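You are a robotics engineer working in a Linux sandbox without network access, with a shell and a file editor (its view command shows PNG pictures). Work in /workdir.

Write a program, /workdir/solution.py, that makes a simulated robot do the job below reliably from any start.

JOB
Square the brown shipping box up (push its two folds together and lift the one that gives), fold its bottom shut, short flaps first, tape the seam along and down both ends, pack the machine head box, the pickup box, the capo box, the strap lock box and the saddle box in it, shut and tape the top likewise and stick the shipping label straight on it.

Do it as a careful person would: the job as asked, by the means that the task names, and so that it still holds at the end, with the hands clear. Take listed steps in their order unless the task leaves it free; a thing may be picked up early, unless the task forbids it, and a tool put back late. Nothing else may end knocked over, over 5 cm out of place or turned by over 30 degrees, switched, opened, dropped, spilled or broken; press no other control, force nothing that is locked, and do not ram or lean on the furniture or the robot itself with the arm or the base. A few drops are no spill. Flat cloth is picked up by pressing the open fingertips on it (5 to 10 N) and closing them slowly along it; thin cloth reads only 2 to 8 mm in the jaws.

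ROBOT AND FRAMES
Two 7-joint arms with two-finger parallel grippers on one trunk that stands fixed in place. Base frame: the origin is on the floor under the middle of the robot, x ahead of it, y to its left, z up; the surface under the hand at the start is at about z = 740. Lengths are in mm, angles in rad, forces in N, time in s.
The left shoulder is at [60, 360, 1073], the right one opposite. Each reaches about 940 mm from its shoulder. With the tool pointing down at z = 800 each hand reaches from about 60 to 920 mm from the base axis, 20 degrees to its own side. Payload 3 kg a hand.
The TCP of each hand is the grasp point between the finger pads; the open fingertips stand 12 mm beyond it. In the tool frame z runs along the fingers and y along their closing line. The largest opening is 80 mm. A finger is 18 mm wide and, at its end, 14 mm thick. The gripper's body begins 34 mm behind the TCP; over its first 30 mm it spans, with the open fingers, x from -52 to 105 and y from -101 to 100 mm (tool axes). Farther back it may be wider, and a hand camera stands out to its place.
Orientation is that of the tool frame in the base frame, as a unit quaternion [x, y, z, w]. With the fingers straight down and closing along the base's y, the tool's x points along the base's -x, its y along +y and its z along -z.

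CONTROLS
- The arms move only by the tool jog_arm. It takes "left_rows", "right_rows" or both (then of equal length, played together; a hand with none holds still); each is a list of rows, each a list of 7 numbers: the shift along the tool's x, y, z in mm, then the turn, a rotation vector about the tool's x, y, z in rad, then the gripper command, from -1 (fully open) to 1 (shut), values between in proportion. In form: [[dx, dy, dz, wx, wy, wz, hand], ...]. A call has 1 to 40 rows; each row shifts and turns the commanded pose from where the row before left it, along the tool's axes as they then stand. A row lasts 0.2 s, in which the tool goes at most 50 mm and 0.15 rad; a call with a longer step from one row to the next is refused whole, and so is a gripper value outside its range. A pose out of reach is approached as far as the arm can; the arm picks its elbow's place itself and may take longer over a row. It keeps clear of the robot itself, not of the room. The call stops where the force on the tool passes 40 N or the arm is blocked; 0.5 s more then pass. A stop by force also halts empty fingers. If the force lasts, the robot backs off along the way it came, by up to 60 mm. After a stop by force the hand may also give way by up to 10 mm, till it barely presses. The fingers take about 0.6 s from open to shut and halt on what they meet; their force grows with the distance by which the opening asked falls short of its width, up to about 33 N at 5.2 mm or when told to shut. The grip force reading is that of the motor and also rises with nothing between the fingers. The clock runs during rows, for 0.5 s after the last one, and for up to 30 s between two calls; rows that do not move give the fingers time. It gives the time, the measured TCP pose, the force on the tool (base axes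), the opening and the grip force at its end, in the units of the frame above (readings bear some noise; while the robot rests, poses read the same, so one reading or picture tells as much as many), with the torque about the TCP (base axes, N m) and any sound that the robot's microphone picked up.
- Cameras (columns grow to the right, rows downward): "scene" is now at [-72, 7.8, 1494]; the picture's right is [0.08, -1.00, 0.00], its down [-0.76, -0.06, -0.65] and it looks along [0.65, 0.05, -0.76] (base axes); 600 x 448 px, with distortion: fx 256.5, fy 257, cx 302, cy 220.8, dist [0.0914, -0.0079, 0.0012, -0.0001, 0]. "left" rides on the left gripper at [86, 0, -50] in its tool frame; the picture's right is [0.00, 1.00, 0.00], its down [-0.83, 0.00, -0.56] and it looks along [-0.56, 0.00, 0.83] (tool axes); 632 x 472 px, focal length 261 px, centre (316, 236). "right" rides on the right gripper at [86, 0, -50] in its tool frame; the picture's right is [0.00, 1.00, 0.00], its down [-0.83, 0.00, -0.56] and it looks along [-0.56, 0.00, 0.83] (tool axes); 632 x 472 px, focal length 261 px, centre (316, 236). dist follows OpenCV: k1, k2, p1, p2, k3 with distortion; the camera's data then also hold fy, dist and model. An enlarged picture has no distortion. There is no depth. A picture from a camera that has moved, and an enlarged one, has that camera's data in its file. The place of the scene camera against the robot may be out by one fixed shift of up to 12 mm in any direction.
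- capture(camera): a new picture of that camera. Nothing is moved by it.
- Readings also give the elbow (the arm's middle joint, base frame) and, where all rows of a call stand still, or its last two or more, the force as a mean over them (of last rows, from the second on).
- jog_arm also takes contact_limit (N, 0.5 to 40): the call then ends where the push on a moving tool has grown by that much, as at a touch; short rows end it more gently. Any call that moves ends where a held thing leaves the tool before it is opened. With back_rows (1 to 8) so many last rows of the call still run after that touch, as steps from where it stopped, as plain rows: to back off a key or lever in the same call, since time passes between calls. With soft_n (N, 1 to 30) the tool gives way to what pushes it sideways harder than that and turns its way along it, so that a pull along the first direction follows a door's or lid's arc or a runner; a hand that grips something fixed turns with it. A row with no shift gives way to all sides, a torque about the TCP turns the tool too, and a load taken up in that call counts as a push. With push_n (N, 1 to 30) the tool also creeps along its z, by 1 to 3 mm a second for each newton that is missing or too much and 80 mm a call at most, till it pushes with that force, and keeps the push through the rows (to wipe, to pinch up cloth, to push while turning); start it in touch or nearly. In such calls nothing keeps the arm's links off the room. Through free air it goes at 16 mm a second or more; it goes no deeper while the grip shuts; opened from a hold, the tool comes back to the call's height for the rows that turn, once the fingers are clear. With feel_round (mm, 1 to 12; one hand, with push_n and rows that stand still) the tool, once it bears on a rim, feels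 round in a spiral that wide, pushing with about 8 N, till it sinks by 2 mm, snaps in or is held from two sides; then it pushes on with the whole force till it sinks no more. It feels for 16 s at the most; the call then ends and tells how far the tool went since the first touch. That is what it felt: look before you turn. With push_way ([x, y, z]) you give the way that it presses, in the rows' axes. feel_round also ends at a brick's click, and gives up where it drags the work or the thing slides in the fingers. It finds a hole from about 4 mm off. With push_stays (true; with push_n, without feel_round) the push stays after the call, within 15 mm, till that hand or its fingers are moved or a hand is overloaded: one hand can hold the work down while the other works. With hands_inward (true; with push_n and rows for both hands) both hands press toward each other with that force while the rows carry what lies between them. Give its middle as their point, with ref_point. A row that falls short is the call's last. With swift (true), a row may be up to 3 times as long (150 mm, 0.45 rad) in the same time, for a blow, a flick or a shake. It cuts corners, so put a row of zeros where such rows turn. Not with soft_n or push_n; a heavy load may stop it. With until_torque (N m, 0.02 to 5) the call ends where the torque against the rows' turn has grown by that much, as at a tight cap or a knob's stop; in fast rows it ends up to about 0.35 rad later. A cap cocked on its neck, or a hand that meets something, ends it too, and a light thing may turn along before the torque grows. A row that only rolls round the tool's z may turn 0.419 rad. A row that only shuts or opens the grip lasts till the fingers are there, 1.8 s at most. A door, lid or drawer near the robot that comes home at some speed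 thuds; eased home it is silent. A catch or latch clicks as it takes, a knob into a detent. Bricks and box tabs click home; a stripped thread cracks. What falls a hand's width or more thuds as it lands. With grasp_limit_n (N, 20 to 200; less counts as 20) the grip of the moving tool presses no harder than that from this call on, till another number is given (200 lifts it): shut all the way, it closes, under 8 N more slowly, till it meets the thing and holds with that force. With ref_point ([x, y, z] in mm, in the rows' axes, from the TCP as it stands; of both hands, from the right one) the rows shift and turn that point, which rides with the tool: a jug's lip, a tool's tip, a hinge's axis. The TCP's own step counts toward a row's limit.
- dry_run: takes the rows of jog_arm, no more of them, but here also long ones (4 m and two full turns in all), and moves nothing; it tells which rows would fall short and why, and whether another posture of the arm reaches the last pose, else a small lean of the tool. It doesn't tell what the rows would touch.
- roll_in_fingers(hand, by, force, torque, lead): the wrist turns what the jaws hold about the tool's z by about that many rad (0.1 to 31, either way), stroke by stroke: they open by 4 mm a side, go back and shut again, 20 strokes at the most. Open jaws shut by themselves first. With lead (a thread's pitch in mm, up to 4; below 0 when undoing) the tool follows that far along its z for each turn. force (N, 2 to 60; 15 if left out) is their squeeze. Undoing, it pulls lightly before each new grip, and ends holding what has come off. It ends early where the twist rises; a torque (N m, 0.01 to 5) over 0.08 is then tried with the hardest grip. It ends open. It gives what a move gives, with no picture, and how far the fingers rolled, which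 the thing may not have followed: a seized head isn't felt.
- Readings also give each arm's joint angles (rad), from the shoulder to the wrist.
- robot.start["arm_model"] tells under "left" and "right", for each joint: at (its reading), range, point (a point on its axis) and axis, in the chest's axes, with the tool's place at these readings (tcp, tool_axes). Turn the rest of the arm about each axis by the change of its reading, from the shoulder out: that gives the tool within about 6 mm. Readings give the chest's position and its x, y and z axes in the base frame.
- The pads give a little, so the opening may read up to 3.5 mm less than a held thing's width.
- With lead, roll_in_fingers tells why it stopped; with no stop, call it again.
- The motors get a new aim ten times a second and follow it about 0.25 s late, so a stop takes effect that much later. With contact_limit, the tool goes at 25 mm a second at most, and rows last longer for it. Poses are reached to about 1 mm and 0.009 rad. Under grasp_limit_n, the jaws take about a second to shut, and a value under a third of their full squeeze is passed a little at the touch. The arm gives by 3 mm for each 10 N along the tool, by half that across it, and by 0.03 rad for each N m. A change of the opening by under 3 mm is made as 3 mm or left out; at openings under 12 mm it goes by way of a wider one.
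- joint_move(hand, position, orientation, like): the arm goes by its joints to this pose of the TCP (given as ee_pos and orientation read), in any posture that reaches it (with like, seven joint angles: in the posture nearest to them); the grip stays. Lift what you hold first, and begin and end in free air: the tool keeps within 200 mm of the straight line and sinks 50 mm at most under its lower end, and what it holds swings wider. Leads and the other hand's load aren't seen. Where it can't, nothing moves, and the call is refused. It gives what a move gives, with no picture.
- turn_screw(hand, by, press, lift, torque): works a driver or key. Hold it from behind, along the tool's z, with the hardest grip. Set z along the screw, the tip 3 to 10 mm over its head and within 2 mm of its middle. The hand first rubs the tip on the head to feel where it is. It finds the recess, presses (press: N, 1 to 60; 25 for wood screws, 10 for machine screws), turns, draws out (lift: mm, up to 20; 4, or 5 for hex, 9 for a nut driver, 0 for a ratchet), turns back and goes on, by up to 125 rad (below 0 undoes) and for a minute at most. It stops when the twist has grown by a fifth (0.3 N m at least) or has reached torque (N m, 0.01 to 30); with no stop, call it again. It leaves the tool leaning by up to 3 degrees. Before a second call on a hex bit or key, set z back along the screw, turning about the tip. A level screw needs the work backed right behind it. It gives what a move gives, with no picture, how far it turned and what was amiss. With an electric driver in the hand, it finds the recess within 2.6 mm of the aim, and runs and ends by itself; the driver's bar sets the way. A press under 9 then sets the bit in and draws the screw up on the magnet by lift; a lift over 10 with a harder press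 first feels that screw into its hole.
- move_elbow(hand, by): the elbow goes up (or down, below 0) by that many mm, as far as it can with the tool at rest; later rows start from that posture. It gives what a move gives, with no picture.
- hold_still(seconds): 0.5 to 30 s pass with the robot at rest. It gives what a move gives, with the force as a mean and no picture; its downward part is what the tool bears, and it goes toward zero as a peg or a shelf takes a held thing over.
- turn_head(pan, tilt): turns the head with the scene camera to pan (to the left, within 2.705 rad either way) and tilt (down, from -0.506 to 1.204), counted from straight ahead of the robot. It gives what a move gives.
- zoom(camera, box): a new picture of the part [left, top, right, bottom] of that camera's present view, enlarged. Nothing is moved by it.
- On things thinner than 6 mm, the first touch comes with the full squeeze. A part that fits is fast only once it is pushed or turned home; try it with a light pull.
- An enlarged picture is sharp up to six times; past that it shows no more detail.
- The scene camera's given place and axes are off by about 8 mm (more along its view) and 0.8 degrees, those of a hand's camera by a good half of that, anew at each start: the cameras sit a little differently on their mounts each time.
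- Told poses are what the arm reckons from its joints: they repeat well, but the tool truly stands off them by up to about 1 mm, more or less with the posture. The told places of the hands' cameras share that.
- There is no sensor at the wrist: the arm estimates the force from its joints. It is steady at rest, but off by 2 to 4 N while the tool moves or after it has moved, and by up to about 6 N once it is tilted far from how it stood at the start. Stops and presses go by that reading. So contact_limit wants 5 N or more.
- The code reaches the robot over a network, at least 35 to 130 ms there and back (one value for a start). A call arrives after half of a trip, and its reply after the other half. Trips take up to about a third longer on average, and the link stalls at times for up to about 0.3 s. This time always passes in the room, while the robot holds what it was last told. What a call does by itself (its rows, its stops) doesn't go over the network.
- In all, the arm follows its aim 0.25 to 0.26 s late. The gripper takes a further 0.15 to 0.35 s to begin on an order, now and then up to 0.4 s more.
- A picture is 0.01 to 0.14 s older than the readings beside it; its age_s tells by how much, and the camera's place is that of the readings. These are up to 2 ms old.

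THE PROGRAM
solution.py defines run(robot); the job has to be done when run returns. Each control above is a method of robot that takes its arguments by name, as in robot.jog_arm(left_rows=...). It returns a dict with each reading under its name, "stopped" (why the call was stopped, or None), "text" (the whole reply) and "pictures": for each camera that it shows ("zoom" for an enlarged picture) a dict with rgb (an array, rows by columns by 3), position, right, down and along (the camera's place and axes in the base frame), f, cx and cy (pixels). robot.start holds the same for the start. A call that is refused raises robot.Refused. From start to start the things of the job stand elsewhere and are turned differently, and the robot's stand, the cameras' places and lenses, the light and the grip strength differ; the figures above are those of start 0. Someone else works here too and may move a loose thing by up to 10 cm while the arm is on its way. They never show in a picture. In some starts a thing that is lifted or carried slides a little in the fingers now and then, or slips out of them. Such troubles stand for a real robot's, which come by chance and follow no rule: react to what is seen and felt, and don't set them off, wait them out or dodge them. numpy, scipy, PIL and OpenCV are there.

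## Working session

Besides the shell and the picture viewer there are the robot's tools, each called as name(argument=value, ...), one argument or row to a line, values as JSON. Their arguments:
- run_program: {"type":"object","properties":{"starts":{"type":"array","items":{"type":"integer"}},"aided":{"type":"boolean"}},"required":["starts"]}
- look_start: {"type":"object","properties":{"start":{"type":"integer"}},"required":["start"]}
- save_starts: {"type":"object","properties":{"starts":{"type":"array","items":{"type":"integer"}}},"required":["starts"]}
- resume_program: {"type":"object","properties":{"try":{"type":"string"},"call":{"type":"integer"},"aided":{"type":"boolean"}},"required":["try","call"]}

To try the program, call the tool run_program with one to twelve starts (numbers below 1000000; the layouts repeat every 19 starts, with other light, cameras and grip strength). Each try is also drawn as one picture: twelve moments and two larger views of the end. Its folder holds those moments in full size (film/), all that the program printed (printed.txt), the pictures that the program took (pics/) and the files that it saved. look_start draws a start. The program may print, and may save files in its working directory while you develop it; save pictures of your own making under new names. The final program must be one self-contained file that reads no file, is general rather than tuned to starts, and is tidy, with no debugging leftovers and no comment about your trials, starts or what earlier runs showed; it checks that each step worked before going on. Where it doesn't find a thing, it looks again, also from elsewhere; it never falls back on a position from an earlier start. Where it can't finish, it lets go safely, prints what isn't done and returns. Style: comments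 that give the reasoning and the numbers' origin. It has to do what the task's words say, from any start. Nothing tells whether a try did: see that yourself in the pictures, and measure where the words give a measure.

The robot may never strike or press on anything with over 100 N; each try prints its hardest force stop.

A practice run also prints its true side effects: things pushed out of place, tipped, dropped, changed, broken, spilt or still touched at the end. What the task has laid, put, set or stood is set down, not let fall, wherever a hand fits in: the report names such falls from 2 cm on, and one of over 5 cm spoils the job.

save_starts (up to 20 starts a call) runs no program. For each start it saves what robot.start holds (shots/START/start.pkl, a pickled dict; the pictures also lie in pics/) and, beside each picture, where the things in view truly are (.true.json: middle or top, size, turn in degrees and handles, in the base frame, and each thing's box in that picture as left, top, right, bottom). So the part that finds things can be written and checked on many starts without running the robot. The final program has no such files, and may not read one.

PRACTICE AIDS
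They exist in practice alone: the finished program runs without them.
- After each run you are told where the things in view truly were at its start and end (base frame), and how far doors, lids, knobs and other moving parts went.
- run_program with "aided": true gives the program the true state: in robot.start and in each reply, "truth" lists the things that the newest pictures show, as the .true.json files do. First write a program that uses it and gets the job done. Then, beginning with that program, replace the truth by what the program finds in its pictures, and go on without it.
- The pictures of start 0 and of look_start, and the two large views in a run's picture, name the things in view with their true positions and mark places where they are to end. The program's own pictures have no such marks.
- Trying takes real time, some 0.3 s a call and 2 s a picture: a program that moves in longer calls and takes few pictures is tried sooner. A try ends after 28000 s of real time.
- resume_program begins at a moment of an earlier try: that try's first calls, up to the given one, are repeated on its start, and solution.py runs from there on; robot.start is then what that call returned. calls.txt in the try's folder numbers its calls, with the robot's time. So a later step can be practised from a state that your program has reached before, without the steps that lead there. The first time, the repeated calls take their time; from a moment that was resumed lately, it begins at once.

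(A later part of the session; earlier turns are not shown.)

```bash
cd /workdir; cat dev/truth.py; cat dev/smoke.py; cat mk.sh
```

```text
# ---- development: aided harness
import copy, sys, re
FROM = None      # (run folder, step) to resume from
UNTIL = 99; SKIP = ()
SAVE = True
TRUTH = {}
def tline():
    out = []
    for n, t in TRUTH.items():
        if n == 'brown shipping box': out.append('BOX %s y%s t%s' % (t['centre'], t['yaw'], t['tilt']))
        elif n.startswith('brown shipping box ') and 'now' in t and 'back wall' not in n and abs(t['now']) > 1.5: out.append(''.join(w[0] for w in n.split()[3:]) + ':%g' % t['now'])
    return ' '.join(sorted(out))
REPLAY = None    # (run, call): feed that run's replies up to the call
def run_dir(run): return glob.glob('/workdir/runs/%03d_start%s' % (run if isinstance(run, tuple) else (run, '*')))[0]
def packed(r):
    if isinstance(r, str): return r
    return dict(r, pictures={c: dict(p, rgb=cv2.imencode('.png', np.ascontiguousarray(p['rgb']))[1].tobytes()) for c, p in r.get('pictures', {}).items()})
def unpack(r):
    if isinstance(r, str): return r
    return dict(r, pictures={c: dict(p, rgb=cv2.imdecode(np.frombuffer(p['rgb'], np.uint8), 1)) for c, p in r.get('pictures', {}).items()})
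def read_log(run):
    out = {}
    with open(run_dir(run) + '/log.pkl', 'rb') as f:
        while True:
            try: n, name, r = pickle.load(f)
            except EOFError: return out
            out[n] = (name, r)
class Spy:
    def __init__(s, robot, n=0): s.robot = robot; s.start = robot.start; s.Refused = robot.Refused; s.n = n; s.last = robot.start; s.log = open('log.pkl', 'wb'); s.old = {n: x for n, x in read_log(REPLAY[0]).items() if n <= REPLAY[1]} if REPLAY else {}
    def __getattr__(s, name):
        f = getattr(s.robot, name)
        def call(**kw):
            if s.n + 1 in s.old:
                was, r = s.old[s.n + 1]; assert was == name, ('replay differs', s.n + 1, was, name); r = unpack(r)
            else:
                try: r = f(**kw)
                except s.Refused as e: r = str(e)
            s.n += 1; pickle.dump((s.n, name, packed(r)), s.log); s.log.flush()
            if isinstance(r, str): print('   REFUSED', name, r[:200]); raise s.Refused(r)
            for t in r.get('truth', []): TRUTH[t['name']] = t
            if 'left_joint angles' in r:
                s.last = r
                extra = [l for l in r['text'].split('\n') if not (l.split(':')[0] in r and l.startswith(('left', 'right', 'clock', 'chest', 'head', 'stops so far', 'hardest press')))]
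                if extra: print('   NOTE #%d' % s.n, name, [e[:200] for e in extra])
                if name == 'joint_move':
                    d = np.abs(np.array(r[kw['hand'] + '_joint angles']) - kw['like']).max()
                    if d > 0.1: print('   posture off by %.2f' % d)
            return r
        return call
def plain(x):
    if isinstance(x, Solid): return {'__solid': dict(x.__dict__)}
    if isinstance(x, Unknown): return {'__unknown': dict(x.__dict__)}
    if isinstance(x, dict): return {k: plain(v) for k, v in x.items()}
    if isinstance(x, (list, tuple)): return type(x)(plain(v) for v in x)
    return x
def rich(x):
    if isinstance(x, dict) and '__unknown' in x: u = Unknown((), ()); u.__dict__.update(x['__unknown']); return u
    if isinstance(x, dict) and '__solid' in x: d = x['__solid']; return Solid(d['pose'][0], d['half'], d['colour'], d['pose'][1], d['round'], d.get('vague', False))
    if isinstance(x, dict): return {k: rich(v) for k, v in x.items()}
    if isinstance(x, (list, tuple)): return type(x)(rich(v) for v in x)
    return x
def true_carton(pose, shear, lying):
    """(pose, shear) of the carton by the truth, in the frame nearest to the expected one"""
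    t = TRUTH.get('brown shipping box'); w = TRUTH.get('brown shipping box left wall', {}).get('now'); b = TRUTH.get('brown shipping box back wall', {}).get('now')
    if w is None and b is not None: w = 180 - b
    if t is None: return None
    if lying: return compose(spot([*t['centre'][:2], TABLE], t['yaw']), spot((-115, 0, 0))), w or shear
    h = heading(pose[1][:, 0]); yaw = h + wrap(t['yaw'] - h, 180); R = rot(Z, yaw)
    s = shear if w is None else min((w, 180 - w), key=lambda a: abs(a - shear) + (0 if a == w else 0.01))
    if w is not None and abs(w - 90) < 15: s = w if (t['centre'][2] > 830) else 180 - w
    c = np.array([*t['centre'][:2], TABLE]); d = R @ (HALF_SHORT * rot(Z, s) @ X + BOARD / 2 * Y)
    return (min((c + d, c - d), key=lambda p: np.linalg.norm(p - pose[0])), R), s
def pack_view(v): return dict(rgb=cv2.imencode('.png', v.raw)[1].tobytes(), pic=v.pic, balls=v.balls, camera=v.camera, error=v.error.values.copy(), mat=v.mat)
_View = View.__init__; SHOWN = []
def view_init(v, picture, error, mat, balls):
    _View(v, picture, error, mat, balls); v.raw = np.ascontiguousarray(picture['rgb']); v.pic = {k: x for k, x in picture.items() if k != 'rgb'}; v.mat = mat
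    v.camera = [c for c, e in JOB.sight.errors.items() if e is error][0]; SHOWN.append(v)
View.__init__ = view_init
def record(sight, kind, name, **more):
    g = sight.rig
    if SAVE: pickle.dump(plain(dict(kind=kind, name=name, views=[pack_view(v) for v in SHOWN], things=dict(sight.things), truth=dict(TRUTH), call=g.robot.n, **more)), open('look_%04d.pkl' % g.robot.n, 'wb'))
def versus(name, pose, solids, shear=None):
    if name == CARTON:
        got = true_carton(pose, shear or JOB.shear, corners(pose, solids)[:, 2].max() < TABLE + 185 and pose[0][2] < TABLE + 1 and abs(corners(ORIGIN, solids).mean(0)[0]) > 50); new = got and got[0]
    else: new = true_pose(name, TRUTH)
    if new is None: return 'no truth'
    c = corners(ORIGIN, solids).mean(0) * [1, 1, 0]
    return 'ERR %s %.1f' % (local(pose, place(new, c))[:2] - c[:2], wrap(heading(new[1][:, 0]) - heading(pose[1][:, 0]), 180 if name in GOODS else 360))
_look, _held, _survey = Sight.look, Sight.held, Sight.survey
def told_look(s, name, *a, **k):
    before = s.things[name]; TRUTH.clear(); SHOWN.clear(); t0 = time.time(); m = _look(s, name, *a, **k); quiet = sys._getframe(1).f_code.co_name == 'look_round'
    if quiet and (not m or apart(before[0], m.pose())[0] < 6): return m
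    record(s, 'look', name, before=before)
    if not m: print('   look #%d %s UNSEEN %s' % (s.rig.robot.n, name, [v.camera for v in SHOWN])); return m
    print('   look #%d %s %s share %.2f of %.0f moved %s %.1f' % (s.rig.robot.n, name, ''.join(v.camera[0] for v in SHOWN), m.share(), m.shown, local(before[0], m.pose()[0])[:2], wrap(heading(m.pose()[1][:, 0]) - heading(before[0][1][:, 0]))),
          m.values[6:] if len(m.values) > 6 else '', versus(name, m.pose(), m.solids(), m.values[6] if len(m.values) == 7 else None), tline() if name == CARTON else '', '%.0fs' % (time.time() - t0))
    return m
def told_held(s, name, hand, solids, grip):
    TRUTH.clear(); SHOWN.clear(); new = _held(s, name, hand, solids, grip); tool = s.rig.pose(hand); pose = compose(tool, inverse(new))
    record(s, 'held', name, tool=tool, grip=grip, solids=solids); t = TRUTH.get('red tape gun' if name == TAPE_GUN else name); d = compose(grip, inverse(new))
    print('   held #%d' % s.rig.robot.n, name, 'UNSEEN' if new is grip else ('shift %s turn %s' % (d[0], np.degrees(turn_between(np.eye(3), d[1])))), 'ERR %s' % (local(pose, t['centre']) - ([-141.5, 50.5, 0] if name == TAPE_GUN else solids[0].pose[0])) if t else '')
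    return new
def told_survey(s):
    _survey(s); TRUTH.update(layout_things(LAYOUT))
    say('survey', ' '.join('%s %s (%.2f)' % (m.name[:4], '%d %d %.1f' % (*m.pose()[0][:2], heading(m.pose()[1][:, 0])) if m.name in (BENCH, LEAFLET) else versus(m.name, m.pose(), m.solids())[4:], m.share()) for m in s.models)); del s.models
    print({c: e.values for c, e in s.errors.items()})
Sight.look, Sight.held, Sight.survey = told_look, told_held, told_survey
def which_layout(start):
    m = re.search(r'start(\d+)', os.getcwd())
    if m: return int(m.group(1)) % 19
    return min(range(19), key=lambda n: np.linalg.norm(np.array(pickle.load(open('/workdir/shots/%d/start.pkl' % n, 'rb'))['right_ee_pos']) - start['right_ee_pos']))
_move = Rig.move; TRACE = [True]; PEEK = [False]
def peek(g, tag=''):
    TRUTH.clear(); g.robot.capture(camera='scene'); print('      peek #%d' % g.robot.n, tag, tline())
def traced(g, paths, *a, **k):
    try: return _move(g, paths, *a, **k)
    finally:
        if TRACE[0]:
            fr = sys._getframe(1); tag = fr.f_code.co_name
            while fr.f_code.co_name in ('grip', 'take', 'press', 'go', 'feel', 'ready', '<genexpr>'): fr = fr.f_back
            r = g.reply; src = SOURCE[fr.f_lineno - 1].strip().replace('rig.', '')[:34]
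            print('  %4.0f #%d %-34s' % (r['clock'], g.robot.n, src), ' | '.join('%s F%s d%s w%.1f' % (h[0], g.force(h), g.pose(h)[0] - g.aim[h][0], g.opening(h)) for h in HANDS if h in paths or np.linalg.norm(g.force(h)) > 5))
            if PEEK[0] and tag not in ('press', 'grip'): peek(g)
Rig.move = traced
_select = Rig.select
def told(g, plans, *a, **k):
    r = _select(g, plans, *a, **k)
    if sys._getframe(1).f_code.co_name == 'ready': print('   plan', r[1], '%.1f' % r[0])
    return r
Rig.select = told
SOURCE = open('solution.py').read().split('\n') if os.path.exists('solution.py') else []
def state(job):
    g = job.rig
    return plain(dict(n=g.robot.n, things=dict(job.things), wall=g.room.wall, front=g.room.front, aim=g.aim, jaws=g.jaws, load={h: g.planner.arms[h].load for h in HANDS}, layout=LAYOUT,
                      job={k: v for k, v in job.__dict__.items() if k not in ('rig', 'sight', 'things', 'room')}, sight={k: v for k, v in job.sight.__dict__.items() if k not in ('rig', 'things', 'job')},
                      start={k: v for k, v in g.robot.start.items() if k != 'truth'}, reply={k: v for k, v in g.reply.items() if k not in ('pictures', 'truth')}))
def say(*a): sys.__stdout__.write(' '.join(map(str, a)) + '\n'); print(*a)
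def make(robot):
    global LAYOUT, JOB
    sys.stdout = open('trace.txt', 'w', buffering=1)
    spy = Spy(robot); first = 0
    if FROM:
        st = rich(pickle.load(open(run_dir(FROM[0]) + '/step_%02d.pkl' % FROM[1], 'rb'))); first = FROM[1]; LAYOUT = st['layout']
        spy.start = st['start']; spy.n = st['n']
    else: LAYOUT = which_layout(robot.start)
    JOB = job = Job(spy); g = job.rig
    if FROM:
        job.things.update(st['things']); g.room.wall, g.room.front, g.aim, g.jaws, g.reply = st['wall'], st['front'], st['aim'], st['jaws'], st['reply']
        for h in HANDS: g.planner.arms[h].load = st['load'][h]; g.planner.arms[h].opening = g.opening(h)
        job.__dict__.update(st['job']); job.sight.__dict__.update(st['sight'])
        print('resumed at clock', robot.start.get('clock'), 'saved', g.reply['clock'])
    return job, first
def before(job, i): pass
def run(robot):
    job, first = make(robot); t0 = time.time()
    for i, (what, step, *arguments) in enumerate(job.steps()):
        if i < first or i in SKIP: continue
        pickle.dump(state(job), open('step_%02d.pkl' % i, 'wb'))
        if i > UNTIL: break
        print('== step %d at call %d, clock %.0f, real %.0f: %s' % (i, job.rig.robot.n, job.rig.reply['clock'], time.time() - t0, what)); before(job, i)
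        try:
            if i > 1: job.sight.look_round()
            step(*arguments)
        except (Failed, robot.Refused) as e: say('FAILED step', i, e); break
    peek(job.rig, 'end')
"""runs solution.py (harness and all) on the kinematic fake, with pictures drawn from the program's own record: python3 dev/smoke.py layout"""
import sys, os, runpy, shutil
n = int(sys.argv[1]); os.environ['OMP_NUM_THREADS'] = os.environ['OPENBLAS_NUM_THREADS'] = '1'
d = '/tmp/smoke_start%d' % n; shutil.rmtree(d, ignore_errors=True); os.makedirs(d); shutil.copy('/workdir/solution.py', d); os.chdir(d)
G = runpy.run_path('solution.py')['run'].__globals__
if 'fill_room' not in G: exec(open('/workdir/dev/world.py').read(), G)
src = open('/workdir/dev/fake.py').read(); exec(src[src.index('class Fake'):src.index('def _look')], G)
exec('''
RGB = dict(mat=(100, 120, 150), brown=(165, 130, 95), orange=(200, 130, 60), yellow=(200, 160, 60), red=(190, 55, 62), green=(55, 100, 72), blue=(40, 75, 125), purple=(100, 75, 140), white=(225, 225, 225), black=(48, 50, 60), grey=(90, 90, 90))
def zoom(s, camera, box=None):
    lens = s.start['pictures'][camera]; H, W = lens['rgb'].shape[:2]; box = box or [0, 0, W, H]; k = W / (box[2] - box[0]); job = JOBS[-1]
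    pose = camera_pose(lens) if camera == 'scene' else compose(job.rig.pose(camera), job.sight.mounts[camera])
    f, cx, cy = lens['f'] * k, (lens['cx'] - box[0]) * k, (lens['cy'] - box[1]) * k
    u, v = np.meshgrid(np.arange(W) + 0.5, np.arange(H) + 0.5); rays = np.stack([(u - cx) / f, (v - cy) / f, np.ones_like(u)], -1) @ pose[1].T
    im = np.full((H, W, 3), 110, np.uint8); depth = np.full((H, W), 1e9)
    for name, (p, solids) in (WORLD if not hasattr(job, 'surveyed') else job.things).items():
        for solid in moved(solids, p):
            if not solid.colour: continue
            c = local(pose, solid.corners); px = c[:, :2] / np.maximum(c[:, 2:], 1) * f + [cx, cy]
            a, b = (np.clip(px.min(0) - 1, 0, [W, H]).astype(int), np.clip(px.max(0) + 2, 0, [W, H]).astype(int)); win = np.s_[a[1]:b[1], a[0]:b[0]]
            if not depth[win].size: continue
            t = solid.hits(pose[0], rays[win].reshape(-1, 3)).reshape(depth[win].shape); near = t < depth[win]; depth[win][near] = t[near]; im[win][near] = RGB[solid.colour.split()[0]]
    return dict(s.reply(), pictures={'zoom': dict(rgb=im, position=pose[0], right=pose[1][:, 0], down=pose[1][:, 1], along=pose[1][:, 2], f=f, cx=cx, cy=cy)})
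Fake.zoom = Fake.capture = zoom; JOBS = []; _init = Job.__init__; _sv = Sight.survey
def init(j, robot): JOBS.append(j); _init(j, robot)
def sv(s): _sv(s); JOBS[-1].surveyed = True
Job.__init__ = init; Sight.survey = sv; r = Room(); fill_room(r, %d); WORLD = r.things; FAKE = Fake(%d)
Rig.take = lambda g, widths, squeeze=200: (FAKE.inhand.update(widths), g.grip({h: 0 for h in widths}), True)[2]
def _press(g, hand, way, force, most): g.move({hand: [shifted(g.aim[hand], (most - 10) * way)]}); return most - 10
Rig.press = _press
run(FAKE)
''' % (n, n), G)
sys.__stdout__.write('smoke ended\n')
#!/bin/bash
# ./mk.sh 'python lines' : development build with the harness;  ./mk.sh final : the plain program
cd /workdir
if [ "$1" == final ]; then cat src/*.py > solution.py; else (cat src/*.py dev/world.py dev/truth.py; for a in "$@"; do if [ -f "$a" ]; then cat "$a"; else echo "$a"; fi; done) > solution.py; fi
python3 -m py_compile solution.py; date
```

```bash
cd /workdir; cat src/a_geom.py src/c_rig.py src/d_things.py src/h_run.py
```

```text
"""Erect a shipping carton, tape it, pack five small boxes in it, close it and label it.

Lengths are in mm and angles in degrees, except joint angles and the robot's rows (rad).
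A pose is a pair (position, rotation matrix) in the base frame.
"""
import math
from contextlib import contextmanager

import cv2
import numpy as np
from scipy.optimize import least_squares
from scipy.spatial.transform import Rotation

X, Y, Z = np.eye(3)
HANDS = ("left", "right")
ORIGIN = (np.zeros(3), np.eye(3))
TABLE = 740.0   # the bench's top, as the task gives it


class Failed(Exception):
    """A step did not work out; the text says what was seen or felt."""


# ---------------------------------------------------------------- geometry

def unit(v):
    v = np.asarray(v, float)
    return v / np.linalg.norm(v)


def sin(deg):
    return math.sin(math.radians(deg))


def cos(deg):
    return math.cos(math.radians(deg))


def wrap(deg, period=360.0):
    return (deg + period / 2) % period - period / 2


def heading(v):
    return math.degrees(math.atan2(v[1], v[0]))


def slope(deg):
    """The direction that rises by deg from x."""
    return np.array([cos(deg), 0.0, sin(deg)])


def rot(axis, deg):
    return Rotation.from_rotvec(unit(axis) * math.radians(deg)).as_matrix()


def frame(z, x):
    """The rotation whose z axis is z and whose x axis comes nearest to x."""
    z = unit(z)
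    x = unit(np.asarray(x, float) - z * np.dot(x, z))
    return np.column_stack([x, np.cross(z, x), z])


def turn_between(R0, R1):
    """The turn from R0 to R1 as a rotation vector in R0's axes (rad)."""
    return Rotation.from_matrix(R0.T @ R1).as_rotvec()


def compose(a, b):
    return a[0] + a[1] @ b[0], a[1] @ b[1]


def inverse(a):
    return -a[1].T @ a[0], a[1].T


def place(pose, points):
    """Points given in a pose's frame, in the base frame."""
    return np.asarray(points, float) @ pose[1].T + pose[0]


def local(pose, points):
    return (np.asarray(points, float) - pose[0]) @ pose[1]


def spot(point, yaw=0.0):
    """An upright pose."""
    return np.asarray(point, float), rot(Z, yaw)


class Afresh(dict):
    """A phase that the left arm goes to by its joints, in whatever posture suits the phases after it."""


def within(base, phases):
    """A plan given in the frame base, in the base frame. A plan is a list of phases {hand: poses}."""
    return [type(phase)({hand: [compose(base, pose) for pose in poses] for hand, poses in phase.items()})
            for phase in phases]


def chain(phases):
    """A plan as one path for each of its hands; a hand waits through the phases without it."""
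    paths = {}
    for hand in HANDS:
        own = [phase[hand] for phase in phases if hand in phase]
        for phase in phases if own else []:
            path = paths.setdefault(hand, [])
            path += phase.get(hand) or (path[-1:] or own[0][:1]) * len(next(iter(phase.values())))
    return paths


def apart(a, b):
    """How far two poses are from each other, in mm and in degrees."""
    return np.linalg.norm(a[0] - b[0]), math.degrees(np.linalg.norm(turn_between(a[1], b[1])))


def shifted(pose, by):
    return pose[0] + by, pose[1]


def tool_at(point, R, feature):
    """The tool pose that brings a point of the hand (tool axes) to a point of the room."""
    return np.asarray(point, float) - R @ np.asarray(feature, float), R


def between(a, b, share):
    turn = Rotation.from_rotvec(turn_between(a[1], b[1]) * share).as_matrix()
    return a[0] + (b[0] - a[0]) * share, a[1] @ turn


def densify(paths, step, turn, last=None):
    """Cuts the legs of equally long paths into pieces of at most step mm (last, on the last leg) and turn rad.

    Returns the poses after each piece, and for each the index of the waypoint it leads to.
    """
    out, legs = {hand: [] for hand in paths}, []
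    count = len(next(iter(paths.values())))
    for k in range(1, count):
        n = max(max(np.linalg.norm(p[k][0] - p[k - 1][0]) / (last if last and k == count - 1 else step),
                    np.linalg.norm(turn_between(p[k - 1][1], p[k][1])) / turn) for p in paths.values())
        n = max(1, math.ceil(n - 1e-6))
        legs += [k] * n
        for hand, p in paths.items():
            out[hand] += [between(p[k - 1], p[k], (i + 1) / n) for i in range(n)]
    return out, legs


def steps(a, b, size):
    """Values from a to b, both included, at most size apart."""
    return np.linspace(a, b, max(1, math.ceil(abs(b - a) / size)) + 1)


def grid(middle, reach, size=20):
    """Points at one height round a middle, at most size apart."""
    return np.array([middle + [x, y, 0] for x in steps(-reach, reach, size) for y in steps(-reach, reach, size)])


# ---------------------------------------------------------------- driving the robot

ROW_STEP, ROW_TURN = 45.0, 0.14   # a little under the limits of a row
GENTLY = 3.5                      # the step at which a hand lands; at 12 the arm's swing alone strikes with 40 N
PARKED = {"left": np.array([0.1, -1.1, 0.0, 2.65, 0.0, 1.55, 0.1]),
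          "right": np.array([-0.5, -1.1, 0.0, 2.65, 0.0, 1.55, -0.5])}


class Rig:
    """Moves the hands along poses in the base frame and keeps the latest readings."""

    def __init__(self, robot):
        self.robot, self.reply = robot, robot.start
        self.room = Room()
        self.planner = Planner(robot.start, self.room)
        # Rows count from the commanded pose, which under load is not the measured one.
        self.aim = {hand: self.pose(hand) for hand in HANDS}
        self.jaws = {hand: self.opening(hand) for hand in HANDS}
        self.heard = ""   # the sounds since a step last began to listen

    def pose(self, hand):
        return (np.array(self.reply[hand + "_ee_pos"], float),
                Rotation.from_quat(self.reply[hand + "_orientation"]).as_matrix())

    def force(self, hand):
        return np.array(self.reply[hand + "_contact_force"], float)

    def opening(self, hand):
        return float(self.reply[hand + "_grip_width"])

    def joints(self):
        return {hand: np.array(self.reply[hand + "_joint angles"], float) for hand in HANDS}

    def play(self, rows, **options):
        """Plays rows {hand: rows}, 40 to a call; returns why it stopped, or None."""
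        for i in range(0, len(next(iter(rows.values()))), 40):
            self.reply = self.robot.jog_arm(**{hand + "_rows": r[i:i + 40] for hand, r in rows.items()}, **options)
            self.heard += self.reply.get("heard", "")
            if self.reply["stopped"]:
                break
        return self.reply["stopped"]

    def move(self, paths, step=ROW_STEP, turn=ROW_TURN, last=None, jaws=None, may_stop=False, **options):
        """Takes the hands through waypoints {hand: poses}, opened to jaws {hand: mm}.

        step and turn are the most for one row, which lasts 0.2 s; last is the step on the last leg.
        """
        self.jaws.update(jaws or {})
        dense, _ = densify({hand: [self.aim[hand]] + p for hand, p in paths.items()}, step, turn, last)
        rows = {}
        for hand, poses in dense.items():
            self.planner.guard(hand, self.joints()[hand], poses)
            grip = float(np.clip(1 - self.jaws[hand] / 40, -1, 1))
            rows[hand] = [[*map(float, a[1].T @ (b[0] - a[0])), *map(float, turn_between(a[1], b[1])), grip]
                          for a, b in zip([self.aim[hand]] + poses, poses)]
        stopped = self.play(rows, **options)
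        for hand, poses in dense.items():
            off = np.linalg.norm(poses[-1][0] - self.pose(hand)[0])
            askew = np.linalg.norm(turn_between(poses[-1][1], self.pose(hand)[1]))
            if not stopped and (off > 20 or askew > 0.15):   # more than the arm gives under 40 N
                stopped = f"the {hand} hand fell short by {off:.0f} mm and {askew:.2f} rad"
        for hand, poses in dense.items():
            self.aim[hand] = self.pose(hand) if stopped else poses[-1]
            self.planner.arms[hand].opening = self.opening(hand)
        if stopped and not may_stop:
            raise Failed(stopped)
        return stopped

    def grip(self, jaws, **options):
        """Sets the openings {hand: mm} with the tools at rest, and waits for the fingers."""
        self.move({hand: [self.aim[hand]] * 3 for hand in jaws}, jaws=jaws, may_stop=True, **options)

    def take(self, widths, squeeze=200):
        """Shuts the hands on things {hand: width}; tells whether each holds something that wide."""
        self.grip({hand: 0 for hand in widths}, grasp_limit_n=squeeze)
        return all(self.holds(hand, width) for hand, width in widths.items())

    def holds(self, hand, width):
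        # The pads give by up to 3.5 mm; empty jaws read nothing.
        return max(width - 5, 0.6) < self.opening(hand) < width + 4

    def press(self, hand, way, force, most):
        """Edges a hand along a way until it pushes with that force; returns how far it went.

        The force is estimated from the joints and is only steady at rest, with an offset that depends
        on the last move. So it is read between steps, against its value after the first of them.
        """
        start, gone, idle = self.aim[hand], 1.5, None
        while gone <= most:
            self.move({hand: [shifted(start, gone * way)] * 2})
            idle = self.force(hand) if idle is None else idle
            missing = force - (idle - self.force(hand)) @ way
            if missing < 0.1 * force:
                return gone
            gone += float(np.clip(0.35 * missing, 1.5, 3.0))   # the arm gives by 0.3 mm or more for each N
        raise Failed(f"the {hand} hand met nothing to press on")

    def leg(self, hand, q, pose=None, splits=2):
        """One joint move to the posture q; a move that the robot refuses is tried in halves."""
        p, R = pose or self.planner.arms[hand].pose(q)
        try:
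            self.reply = self.robot.joint_move(hand=hand, position=p.tolist(), like=q.tolist(),
                                               orientation=Rotation.from_matrix(R).as_quat().tolist())
        except self.robot.Refused:
            return (splits > 0 and self.leg(hand, (self.joints()[hand] + q) / 2, None, splits - 1)
                    and self.leg(hand, q, pose, splits - 1))
        self.aim[hand] = self.pose(hand) if self.reply["stopped"] else (p, R)
        if self.reply["stopped"]:
            raise Failed(self.reply["stopped"])
        return True

    def swing(self, hand, goal, pose):
        """Goes by the joints, through free air, into the posture goal, which reaches pose."""
        for attempt in range(5):
            way = self.planner.way(hand, self.joints(), goal, direct=attempt == 0)
            if way is None:
                break
            chain = [self.joints()[hand]]
            for q in way:   # short legs, so that the robot's own way is the one that was checked
                chain += list(np.linspace(chain[-1], q, 2 + int(np.abs(q - chain[-1])[:6].max() / 1.0))[1:])
            if all(self.leg(hand, q, pose if q is chain[-1] else None) for q in chain[1:]):
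                return
        raise Failed(f"no free way for the {hand} arm")

    def park(self, hand):
        """Folds an idle arm back over its own base, out of the other's way and the head camera's."""
        if np.abs(self.joints()[hand] - PARKED[hand]).max() > 0.25:
            self.swing(hand, PARKED[hand], self.planner.arms[hand].pose(PARKED[hand]))

    def select(self, plans, jaws, touch=(), stay=(), ample=0.3):
        """Of the plans {key: phases}, the first that has room to spare, else the roomiest: (reserve, key, postures).

        jaws are the openings that the plans begin with. Hands in stay keep their posture; an arm that
        has no part in a plan is taken as parked.
        """
        best = (-9, None, None)
        for key, phases in plans.items():
            now = {hand: q if hand in stay or hand in chain(phases) else PARKED[hand]
                   for hand, q in self.joints().items()}
            for hand in HANDS:
                self.planner.arms[hand].opening = jaws.get(hand, self.opening(hand))
            start = {**{hand: poses[:1] for hand, poses in phases[0].items()},
                     **{hand: [self.aim[hand]] for hand in stay if hand in chain(phases)}}
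            spare, postures = self.planner.choose([start, dict(phases[0]), *phases[1:]], now, touch, stay)
            if spare > best[0]:
                best = (spare, key, postures)
            if spare > ample:
                break
        for hand in HANDS:
            self.planner.arms[hand].opening = self.opening(hand)
        return best

    def ready(self, plans, jaws, touch=(), stay=()):
        """Brings the hands to the start of the best plan, in postures that serve for all of it; returns its key."""
        _, key, postures = self.select(plans, jaws, touch, stay)
        if postures is None:
            raise Failed("no posture of the arms serves for the move")
        for hand in HANDS:
            if hand not in stay and hand not in chain(plans[key]):
                self.park(hand)
        first, now = plans[key][0], self.joints()
        hands = [hand for hand in HANDS if hand in first and hand not in stay]
        if (self.planner.mutual(postures["left"][None], now["right"][None])
                < self.planner.mutual(now["left"][None], postures["right"][None])):
            hands.reverse()   # the arm whose goal is not in the other's way goes first
        for hand in hands:
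            self.swing(hand, postures[hand], first[hand][0])
        change = {hand: width for hand, width in jaws.items()
                  if hand in hands and abs(width - self.jaws[hand]) > 1}
        if change:
            self.grip(change)
        return key


# ---------------------------------------------------------------- the things and their measures

# The carton, measured in close pictures. Its creases lie on the inner faces. Its frame stands on the
# bench under its middle, x along the seam. The short flaps' creases are one board lower than the long ones'.
BOARD, FLAP, WALL = 3.6, 86.0, 101.0
HALF_LONG, HALF_SHORT = 115.0, 86.0
BOTTOM_RIM = FLAP + WALL   # height of the long flaps' creases while it stands bottom up, on its top flaps
TOP_RIM = BOARD + WALL     # and once it stands on its shut bottom
# Fold angles of the two short and the two long flaps at one end: upright, taped down, and sprung back.
OPEN, SHUT, AJAR = (0, 0, 0, 0), (90, 90, 90, 90), (87, 87, 42, 42)
FLAT = 2.4                 # the angle between its walls as it lies at first
CARTON, TAPE_GUN, SHIPPING_LABEL, LEAFLET, BENCH = "carton", "tape gun", "label", "leaflet", "bench"

# The blue mat on the bench, about its middle. A wall runs along its left edge and one along its back,
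# a wooden rim along its front, and loose guitar parts lie to its right.
MAT_HALF = np.array([384.0, 495.0])
MAT = [Solid((0, 0, -0.1), (*MAT_HALF, 0.1), "mat"),
       Solid((-MAT_HALF[0] - 100, 0, -1), (100, 700, 0.5), "brown", vague=True),
       Solid((0, MAT_HALF[1] + 18, 150), (MAT_HALF[0], 10, 150), "white", vague=True),
       Solid((MAT_HALF[0] + 50, 0, 500), (50, 900, 500)), Solid((0, -MAT_HALF[1] - 245, 25), (MAT_HALF[0], 200, 25))]

# The small boxes in the order of the task: length, width, height and colour.
GOODS = {"machine head box": (110, 50, 38, "green"), "pickup box": (96, 48, 36, "blue"),
         "capo box": (90, 40, 28, "red"), "strap lock box": (70, 42, 30, "yellow"),
         "saddle box": (80, 44, 25, "purple")}

# The tape gun lies on its side. Its frame: the middle of the roller, x from the handle to the nose, z up.
ROLLER, GUN_HALF = 12.0, 29.0
BLADE = np.array([-10.5, 25.5, 0.0])
GUN = [Solid((-105.5, 59.5, 0), (54, 54, 24), "orange brown", round=True),
       Solid((-105.5, 59.5, 0), (38, 38, 24.5), "red", round=True),
       Solid((-229.5, 33, 0), (64.3, 9.7, 14.5), "red"),
       Solid((0, 0, 0), (ROLLER, ROLLER, 25), "black", round=True, vague=True),
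       Solid((-85, 30, -22), (85, 35, 7))]

# The label lies on its feeder. Its frame: its middle, x from the end that juts out to the other one.
# It bends at every quarter of its length; the first bend is at the feeder's edge.
LABEL_HALF, STRIP, FEEDER_HEIGHT = np.array([57.0, 46.0]), 28.5, 75.0
LABEL = [Solid((0, 0, 0), (*LABEL_HALF, 0.2), "white"),
         Solid((30, 0, -FEEDER_HEIGHT / 2 - 1), (53.5, 59, FEEDER_HEIGHT / 2 - 1), "black")]

# The leaflet is an A3 board that leans back on a prop. Its frame: the middle of its foot, y to the back.
LEAFLET_LEAN = 27.0
LEAFLET_BOARD = [Solid(rot(X, -LEAFLET_LEAN) @ [0, 2, 148.5], (210, 2, 148.5), "white", rot(X, -LEAFLET_LEAN)),
                 Solid(rot(X, -LEAFLET_LEAN) @ [0, 20, 165], (218, 28, 140), None, rot(X, -LEAFLET_LEAN)),
                 Solid((0, -14, 0), (210, 8, 0.1), "mat", vague=True)]   # this tells it from the white wall


def goods_solids(name):
    length, width, height, colour = GOODS[name]
    return [Solid((0, 0, height / 2), (length / 2, width / 2, height / 2), colour + " white")]


def carton_solids(shear=90.0, upper=OPEN, lower=OPEN):
    """The carton's twelve boards about its middle, z along its walls; shear is the angle between those."""
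    across = rot(Z, shear) @ X
    solids = []
    for along, half, to_wall, high, kind in ((across, HALF_SHORT, HALF_LONG * X, WALL / 2 - BOARD, 0),
                                             (X, HALF_LONG, HALF_SHORT * across, WALL / 2, 1)):
        for k, side in enumerate((-1, 1), 2 * kind):
            out = np.cross(Z, along) * side * (1 if kind else -1)
            middle = side * to_wall
            solids.append(Solid(middle + BOARD / 2 * out, (half, BOARD / 2, high), "brown", frame(Z, along)))
            for end, angle in ((1, upper[k]), (-1, lower[k])):
                way = end * cos(angle) * Z - sin(angle) * out
                face = cos(angle) * out + end * sin(angle) * Z
                solids.append(Solid(middle + end * high * Z + FLAP / 2 * way + BOARD / 2 * face,
                                    (half - BOARD, BOARD / 2, FLAP / 2), "brown", frame(way, along)))
    return solids


def moved(solids, pose):
    return [Solid(place(pose, s.pose[0]), s.half, s.colour, pose[1] @ s.pose[1], s.round, s.vague) for s in solids]


def lying_carton(shear):
    """The carton on a long wall. The frame is under the left fold's middle, x towards the right fold."""
    middle = np.array([HALF_LONG + HALF_SHORT * cos(shear), 0, BOARD + HALF_SHORT * sin(shear)])
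    solids = moved(carton_solids(shear), (middle, rot(X, 90)))
    for solid in solids[3:9]:   # the two lower walls, with their flaps, lie in the upper ones' black shadow
        solid.vague = shear < 12
    return solids


def standing_carton(rim, shear=90.0, upper=OPEN):
    """The carton on one end: on its open top flaps, or on its shut bottom."""
    return moved(carton_solids(shear, upper, OPEN if rim == BOTTOM_RIM else SHUT), spot((rim - WALL / 2) * Z))


# What is sought on the bench, the large things first, and by how much each may be turned. The flat
# carton lies with its folds to the left and the right; a small box is the same when turned half round.
THINGS = {CARTON: (lying_carton(FLAT), 45), LEAFLET: (LEAFLET_BOARD, 45), TAPE_GUN: (GUN, 180),
          SHIPPING_LABEL: (LABEL, 180), **{name: (goods_solids(name), 90) for name in GOODS}}


def run(robot):
    job = Job(robot)
    for what, step, *arguments in job.steps():
        step(*arguments)
```

```bash
cd /workdir; cat src/b_arm.py
```

```text
# ---------------------------------------------------------------- the arms' model and posture planning

# The hand in tool axes. The fingertips are 12 beyond the TCP and 18 wide; the body is a bar of
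# 38 x 200; a block sits on its -x side, and the camera on a stalk on its +x side.
TIP, FINGER_HALF_WIDTH, FINGER_THICK = 12.0, 9.0, 14.0
HAND_BALLS = ([(0, y, z, 25) for y in (-80, -48, -16, 16, 48, 80) for z in (-57, -86)]
              + [(-36, 0, -56, 22), (-36, 0, -76, 22), (93, 0, -64, 21), (58, 0, -79, 12)])
JOINT_MARGIN = 0.12   # rad; nearer to a limit the controller leaves the least-motion rule
ARM_GAP = 15.0        # what the arms are to keep from the room and from each other


class Arm:
    """Kinematics of one arm for many postures at once, and its shape as a set of balls."""

    def __init__(self, model, chest):
        self.at = np.array(model["at"])
        self.low, self.high = np.array(model["range"]).T
        self.points = np.array(model["point"]) + chest
        self.axes = np.array([unit(a) for a in model["axis"]])
        self.tool = (np.array(model["tcp"]) + chest,
                     Rotation.from_matrix(np.array(model["tool_axes"]).T).as_matrix())
        self.cross = np.array([np.cross(np.eye(3), a) for a in self.axes])
        shoulder, upper, elbow, wrist = self.points[[0, 2, 3, 4]]
        fore = self.axes[4] * np.sign(self.axes[4] @ (wrist - elbow))
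        links = [(0, shoulder - 150 * Z, 75), (0, shoulder - 270 * Z, 90),
                 (1, shoulder + 0.45 * (upper - shoulder), 65), (2, shoulder + 0.8 * (upper - shoulder), 65),
                 (3, wrist - 300 * fore, 65), (4, wrist - 215 * fore, 62), (5, wrist, 51),
                 (5, place(self.tool, [0, 0, -232]), 52), (5, place(self.tool, [0, 0, -185]), 50),
                 (6, place(self.tool, [0, 0, -135]), 47)]
        for side in (-1, 1):   # the joints' drums, and the forearm's bridge, taken on both sides
            links += [(1, shoulder + 70 * side * self.axes[1], 66), (2, elbow + 55 * side * self.axes[3], 60),
                      (4, wrist - 125 * fore + 60 * side * self.axes[5], 48),
                      (4, wrist + 70 * side * self.axes[5], 51), (6, place(self.tool, [0, 68 * side, -130]), 26)]
        self.links = sorted(links, key=lambda ball: ball[0])
        self.opening = 80.0
        self.load = []   # balls (x, y, z, radius in tool axes) round what the hand holds

    def frames(self, Q):
        """Each link's motion from the model's posture, as turns (n, 7, 3, 3) and shifts (n, 7, 3)."""
        angle = (Q - self.at)[..., None, None]
        own = np.eye(3) + np.sin(angle) * self.cross + (1 - np.cos(angle)) * (self.cross @ self.cross)
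        own_shift = self.points - np.einsum("njab,jb->nja", own, self.points)
        turns, shifts = own.copy(), own_shift.copy()
        for j in range(1, 7):
            turns[:, j] = turns[:, j - 1] @ own[:, j]
            shifts[:, j] = shifts[:, j - 1] + np.einsum("nab,nb->na", turns[:, j - 1], own_shift[:, j])
        return turns, shifts

    def pose(self, q):
        turns, shifts = self.frames(np.asarray(q)[None])
        return compose((shifts[0, 6], turns[0, 6]), self.tool)

    def step_to(self, Q, pose, damping=1e-5):
        """One least-motion step of the postures Q towards a pose; also how far off they were."""
        turns, shifts = self.frames(Q)
        p, R = turns[:, 6] @ self.tool[0] + shifts[:, 6], turns[:, 6] @ self.tool[1]
        axes = np.einsum("njab,jb->nja", turns, self.axes)
        points = np.einsum("njab,jb->nja", turns, self.points) + shifts
        Jt = np.concatenate([np.cross(axes, p[:, None] - points) / 1000, axes], axis=2)
        error = np.hstack([(pose[0] - p) / 1000, Rotation.from_matrix(pose[1] @ R.transpose(0, 2, 1)).as_rotvec()])
        dq = (Jt @ np.linalg.solve(Jt.transpose(0, 2, 1) @ Jt + damping * np.eye(6), error[..., None]))[..., 0]
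        dq *= np.minimum(1, 0.5 / (np.abs(dq).max(axis=1, keepdims=True) + 1e-9))
        return Q + dq, np.linalg.norm(error, axis=1)

    def postures(self, pose, near, rng):
        """A spread of postures that reach a pose: random ones drawn to it, then their neighbours."""
        Q = np.vstack([near, near + rng.normal(0, 0.5, (30, 7)), rng.uniform(self.low, self.high, (220, 7))])
        for rounds in (35, 12):
            for _ in range(rounds):
                Q, off = self.step_to(np.clip(Q, self.low + JOINT_MARGIN, self.high - JOINT_MARGIN), pose, 1e-3)
            Q = Q[off < 2e-3]
            Q = Q[~np.tril(np.abs(Q[:, None] - Q).max(axis=2) < 0.1, -1).any(axis=1)]
            if rounds == 12 or not len(Q):
                return Q
            Q = np.vstack([Q] + [Q + rng.normal(0, 0.35, Q.shape) for _ in range(4)])

    def follow(self, Q, poses):
        """The postures (n, t, 7) in which the controller would take the tool through the poses.

        Also gives each one's reserve: under 0 it meets a joint's limit or a singular posture.
        """
        track, reserve = [], np.full(len(Q), 9.0)
        for pose in poses:
            before = Q
            for _ in range(3):
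                Q, off = self.step_to(Q, pose)
            margin = np.minimum(Q - self.low, self.high - Q).min(axis=1)
            reserve = np.minimum.reduce([reserve, margin / JOINT_MARGIN - 1, (2e-3 - off) * 2e3,
                                         (0.42 - np.abs(Q - before).max(axis=1)) * 8, (Q[:, 3] - 0.6) * 4])
            track.append(Q)
        return np.stack(track, axis=1), reserve

    def balls(self, Q, loaded=True):
        """Centres (n, k, 3), radii and link numbers of the balls; 7 is the hand, 8 its fingers and load."""
        fingers = [(0, side * (self.opening / 2 + out), z, radius)
                   for side in (-1, 1) for out, z, radius in ((7, 2, 11), (12, -20, 14))]
        rows = (self.links + [(7, place(self.tool, b[:3]), b[3]) for b in HAND_BALLS]
                + [(8, place(self.tool, b[:3]), b[3]) for b in fingers + self.load * loaded])
        link = np.array([row[0] for row in rows])
        turns, shifts = self.frames(Q)
        own = np.minimum(link, 6)
        centres = np.einsum("nkab,kb->nka", turns[:, own], np.array([row[1] for row in rows])) + shifts[:, own]
        return centres, np.array([row[2] for row in rows], float), link


def ball_gap(a, ra, b, rb):
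    """The least gap between two sets of balls, for each of n moments."""
    square = ((a * a).sum(-1)[:, :, None] + (b * b).sum(-1)[:, None] - 2 * a @ b.transpose(0, 2, 1))
    return (np.sqrt(np.maximum(square, 0)) - ra[:, None] - rb).min(axis=(1, 2))


CORNERS = np.array([(i, j, k) for i in (-1, 1) for j in (-1, 1) for k in (-1, 1)], float)


class Solid:
    """A part of a thing: a block, or with round=True a cylinder about its z. Sizes are halves.

    A vague part helps to find the thing by its colour, but its outline is not measured.
    """

    def __init__(self, centre, half, colour=None, turn=np.eye(3), round=False, vague=False):
        self.pose, self.half = (np.asarray(centre, float), turn), np.asarray(half, float)
        self.colour, self.round, self.vague = colour, round, vague or not colour
        self.corners = place(self.pose, CORNERS * self.half)

    def gaps(self, points):
        out = np.abs(local(self.pose, points))
        if self.round:
            out = np.stack([np.hypot(out[..., 0], out[..., 1]), out[..., 2]], axis=-1) - self.half[1:]
        else:
            out = out - self.half
        return np.linalg.norm(np.maximum(out, 0), axis=-1) + np.minimum(out.max(-1), 0)

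    def hits(self, eye, rays):
        """How far along rays from the eye it is met; infinite where it is missed."""
        eye, rays = local(self.pose, eye), rays @ self.pose[1] + 1e-12
        faces = np.stack([-self.half - eye, self.half - eye])[:, None] / rays
        near, far = faces.min(axis=0).max(axis=1), faces.max(axis=0).min(axis=1)
        if self.round:
            square = (rays[:, :2] ** 2).sum(axis=1)
            middle = -rays[:, :2] @ eye[:2] / square
            chord = np.sqrt(np.maximum(middle ** 2 + (self.half[0] ** 2 - eye[:2] @ eye[:2]) / square, 0))
            near, far = np.maximum(near, middle - chord), np.minimum(far, middle + chord)
        return np.where((near < far) & (near > 0), near, np.inf)

    def edges(self, spacing):
        """Points along its edges in its own frame, and the edges' directions there."""
        if self.round:
            angles = steps(0, 360, math.degrees(spacing / self.half[0]))[1:]
            rows = [(np.array([cos(a), sin(a), end]) * self.half, (-sin(a), cos(a), 0))
                    for a in angles for end in (-1, 1)]
        else:
            counts = np.round(2 * self.half / spacing).astype(int)
            rows = [(np.insert(corner, axis, (2 * i + 1) / n - 1) * self.half, np.eye(3)[axis])
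                    for axis, n in enumerate(counts) for i in range(n) for corner in CORNERS[:4, 1:]]
        return np.array(rows).reshape(-1, 2, 3).transpose(1, 0, 2)


def corners(pose, solids):
    return place(pose, np.vstack([solid.corners for solid in solids]))


class Room:
    """What the arms must keep clear of: the bench's top, the wall at the left, and the things."""

    def __init__(self):
        self.wall = (np.array([0.0, 520.0, 0.0]), -Y)   # a point and the normal; cautious until it is seen
        self.front = (np.array([450.0, 0.0, 0.0]), X)   # the bench's near edge, likewise
        self.things = {}                               # name: (pose, solids)

    def bound(self, mat, half):
        self.wall = (place(mat, (half[1] + 8) * Y), -mat[1][:, 1])
        self.front = (place(mat, -(half[0] + 15) * X), mat[1][:, 0])

    def gaps(self, centres, radii, skip=()):
        """How far balls are from all that; beyond 100 it does not matter."""
        gap = (centres - self.wall[0]) @ self.wall[1]
        if "bench" not in skip:
            gap = np.minimum(gap, centres[..., 2] - TABLE)
        for name, (pose, solids) in self.things.items():
            if name not in skip:
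                points, hull = local(pose, centres), corners(ORIGIN, solids)
                near = np.all((points > hull.min(axis=0) - 100) & (points < hull.max(axis=0) + 100), axis=-1)
                if near.any():
                    gap[near] = np.minimum.reduce([gap[near]] + [solid.gaps(points[near]) for solid in solids])
        return gap - radii

    def inside(self, point):
        """How far a point is from the bench's near edge."""
        return (point - self.front[0]) @ self.front[1]

    def space(self, pose, half, skip=()):
        """How far a footprint of that half length and width would be from the things."""
        points = place(pose, [(x, y, 20) for x in steps(-half[0], half[0], 25) for y in steps(-half[1], half[1], 25)])
        return self.gaps(points, 0, [BENCH, *skip]).min()

    @contextmanager
    def supposing(self, changes):
        """For trying plans out: the room with things {name: (pose, solids)} put elsewhere, or with None away."""
        actual = dict(self.things)
        self.things.update(changes)
        for name in [name for name, thing in changes.items() if thing is None]:
            del self.things[name]
        try:
            yield
        finally:
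            self.things.clear()
            self.things.update(actual)


class Planner:
    """Picks postures for tool paths, and finds free ways from one posture to another."""

    def __init__(self, start, room):
        chest = np.array(start["chest position"])
        self.arms = {hand: Arm(start["arm_model"][hand], chest) for hand in HANDS}
        self.room = room
        self.rng = np.random.default_rng(0)

    def clearance(self, hand, Q, touch=None):
        """How far the postures Q keep from the room and from the arm's own base and upper arm.

        With touch (names of things) the hand is at work on them, along a path that the step
        itself lays out: the hand is not held off those things, nor the fingers off the bench.
        """
        centres, radii, link = self.arms[hand].balls(Q)

        def from_room(links, skip=()):
            mine = np.isin(link, links)
            return self.room.gaps(centres[:, mine], radii[mine], skip).min(axis=1)

        def from_own(links, others):
            mine, theirs = np.isin(link, links), np.isin(link, others)
            return ball_gap(centres[:, mine], radii[mine], centres[:, theirs], radii[theirs])

        gaps = [from_own([5, 6, 7, 8], [0, 1]), from_own([7, 8], [2, 3])]
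        if touch is None:
            return np.minimum.reduce(gaps + [from_room(range(2, 9))])
        # At work the places of hand and wrist are known exactly, and the hand's balls are generous by a few mm.
        near = np.minimum.reduce([from_room([4, 5, 6]) - 5, from_room([7], touch), from_room([8], [*touch, "bench"])])
        return np.minimum.reduce(gaps + [from_room([2, 3]), from_room([4, 5, 6], touch), ARM_GAP + 2 * near])

    def shape(self, hand, Q, at_work=False):
        """An arm's balls as (centres, radii); at work the hands may come nearer to each other, as to the room."""
        centres, radii, link = self.arms[hand].balls(Q)
        return centres, radii - at_work * ARM_GAP / 2 * (link >= 7)

    def mutual(self, left, right):
        return ball_gap(*self.shape("left", left), *self.shape("right", right))

    def guard(self, hand, now, poses):
        """Refuses a move that would take the arm's links into the wall or the bench.

        At a joint's limit the controller swings the elbow in a way that cannot be foreseen.
        """
        arm = self.arms[hand]
        track = np.vstack([now, arm.follow(now[None], poses)[0][0]])
        margins = np.minimum(track - arm.low, arm.high - track).min(axis=1)
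        if margins.min() < min(0.02, margins[0] - 0.01):
            raise Failed(f"the {hand} arm would meet a joint's limit")
        centres, radii, link = arm.balls(track)
        links = (link >= 2) & (link < 7)
        gaps = self.room.gaps(centres[:, links], radii[links], self.room.things).min(axis=1)
        if gaps.min() < min(0, gaps[0] - 2):
            raise Failed(f"the {hand} arm would touch the wall or the bench")

    def tracks(self, hand, poses, now, touch, stay=False):
        """The usable ways to play the poses as (worth, reserve, track), best first; with stay, from now alone."""
        arm = self.arms[hand]
        Q = now[None] if stay else arm.postures(poses[0], now, self.rng)
        tracks, reserve = arm.follow(Q, poses) if len(Q) else (Q, np.zeros(0))
        tracks, reserve = tracks[reserve > -0.5], reserve[reserve > -0.5]
        if not len(tracks):
            return []
        room = self.clearance(hand, tracks.reshape(-1, 7), touch).reshape(len(tracks), -1).min(axis=1)
        reserve = np.minimum(np.minimum(reserve, room / ARM_GAP - 1), 1.5)
        worth = reserve - 0.08 * np.abs(tracks[:, 0] - now).sum(axis=1)
        return [(worth[i], reserve[i], tracks[i]) for i in np.argsort(-worth) if reserve[i] > -0.5][:40]

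    def choose(self, phases, now, touch, stay=()):
        """The postures in which to begin a plan: (reserve, {hand: posture}), or (-9, None)."""
        dense, legs = densify({hand: [p[0]] + p for hand, p in chain(phases).items()}, 30, 0.12)
        firsts = np.cumsum([1] + [len(next(iter(phase.values()))) for phase in phases])
        cuts = [firsts[k] for k, phase in enumerate(phases) if k and isinstance(phase, Afresh)]
        spans = [slice(a, b) for a, b in zip([0, *(np.searchsorted(legs, cuts, "right") - 1)],
                                             [*np.searchsorted(legs, cuts), len(legs)])]

        def options(hand, span):
            found = [(9, 9, np.tile(now[hand], (span.stop - span.start, 1)))]
            if hand in dense:
                found = self.tracks(hand, dense[hand][span], now[hand], touch, hand in stay and span.start == 0)
            return [(*option, self.shape(hand, option[2], True)) for option in found]

        rights = options("right", slice(0, len(legs)))
        lefts = [options("left", span) for span in spans if rights]
        best = (-99, -9, None)
        for worth_r, spare_r, right, (centres, radii) in rights:
            partners = []
            for span, choices in zip(spans, lefts):
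                partners.append((-99, -9, None))
                for worth_l, spare_l, left, shape in choices:
                    if min(worth_l, worth_r) > max(best[0], partners[-1][0]):
                        spare = min(spare_l, spare_r, ball_gap(*shape, centres[span], radii).min() / ARM_GAP - 1)
                        worth = spare + min(worth_l - spare_l, worth_r - spare_r)
                        if spare > -0.5 and worth > partners[-1][0]:
                            partners[-1] = (worth, spare, left[0])
            worth, spare = (min(partner[k] for partner in partners) for k in (0, 1))
            if worth > best[0]:
                best = (worth, spare, {"left": partners[0][2], "right": right[0]})
        return best[1:]

    def way(self, hand, now, goal, direct=True):
        """Joint waypoints from the present posture to the goal, clear of everything, or None."""
        arm, other = self.arms[hand], now["left" if hand == "right" else "right"]

        def gaps(Q):
            pair = (Q, other[None]) if hand == "left" else (other[None], Q)
            return np.minimum(self.clearance(hand, Q), self.mutual(*pair))

        ends = np.array([now[hand], goal])
        end_gaps = gaps(ends) - 3

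        def free(a, b):
            # Near its ends the way may be as tight as they are; elsewhere it keeps a wide berth.
            Q = np.linspace(a, b, 2 + int(np.abs(b - a).sum() / 0.06))
            need = (end_gaps + 40 * np.abs(Q[:, None] - ends).max(axis=2)).min(axis=1)
            return bool(np.all(gaps(Q) >= np.minimum(need, 2 * ARM_GAP)))

        if direct and free(*ends):
            return [goal]
        trees = [([ends[0]], [-1]), ([ends[1]], [-1])]
        for k in range(2500):   # two trees of free postures grow until they see each other
            (nodes, parents), (far_nodes, far_parents) = trees[k % 2], trees[1 - k % 2]
            aim = ends[0] + (ends[1] - ends[0]) * self.rng.random() + self.rng.normal(0, 0.4 + k / 1500, 7)
            aim = np.clip(aim, arm.low + JOINT_MARGIN, arm.high - JOINT_MARGIN)
            i = int(np.argmin(np.linalg.norm(np.array(nodes) - aim, axis=1)))
            new = nodes[i] + (aim - nodes[i]) * min(1, 0.8 / np.linalg.norm(aim - nodes[i]))
            if not free(nodes[i], new):
                continue
            nodes.append(new)
            parents.append(i)
            j = int(np.argmin(np.linalg.norm(np.array(far_nodes) - new, axis=1)))
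            if free(new, far_nodes[j]):
                halves = [self.branch(nodes, parents, len(nodes) - 1), self.branch(far_nodes, far_parents, j)]
                chain = halves[k % 2][::-1] + halves[1 - k % 2]
                short, i = [], 0
                while i < len(chain) - 1:
                    i = next(j for j in range(len(chain) - 1 - (i == 0), i, -1)
                             if j == i + 1 or free(chain[i], chain[j]))
                    short.append(chain[i])
                return short
        return None

    @staticmethod
    def branch(nodes, parents, i):
        chain = []
        while i >= 0:
            chain.append(nodes[i])
            i = parents[i]
        return chain
```

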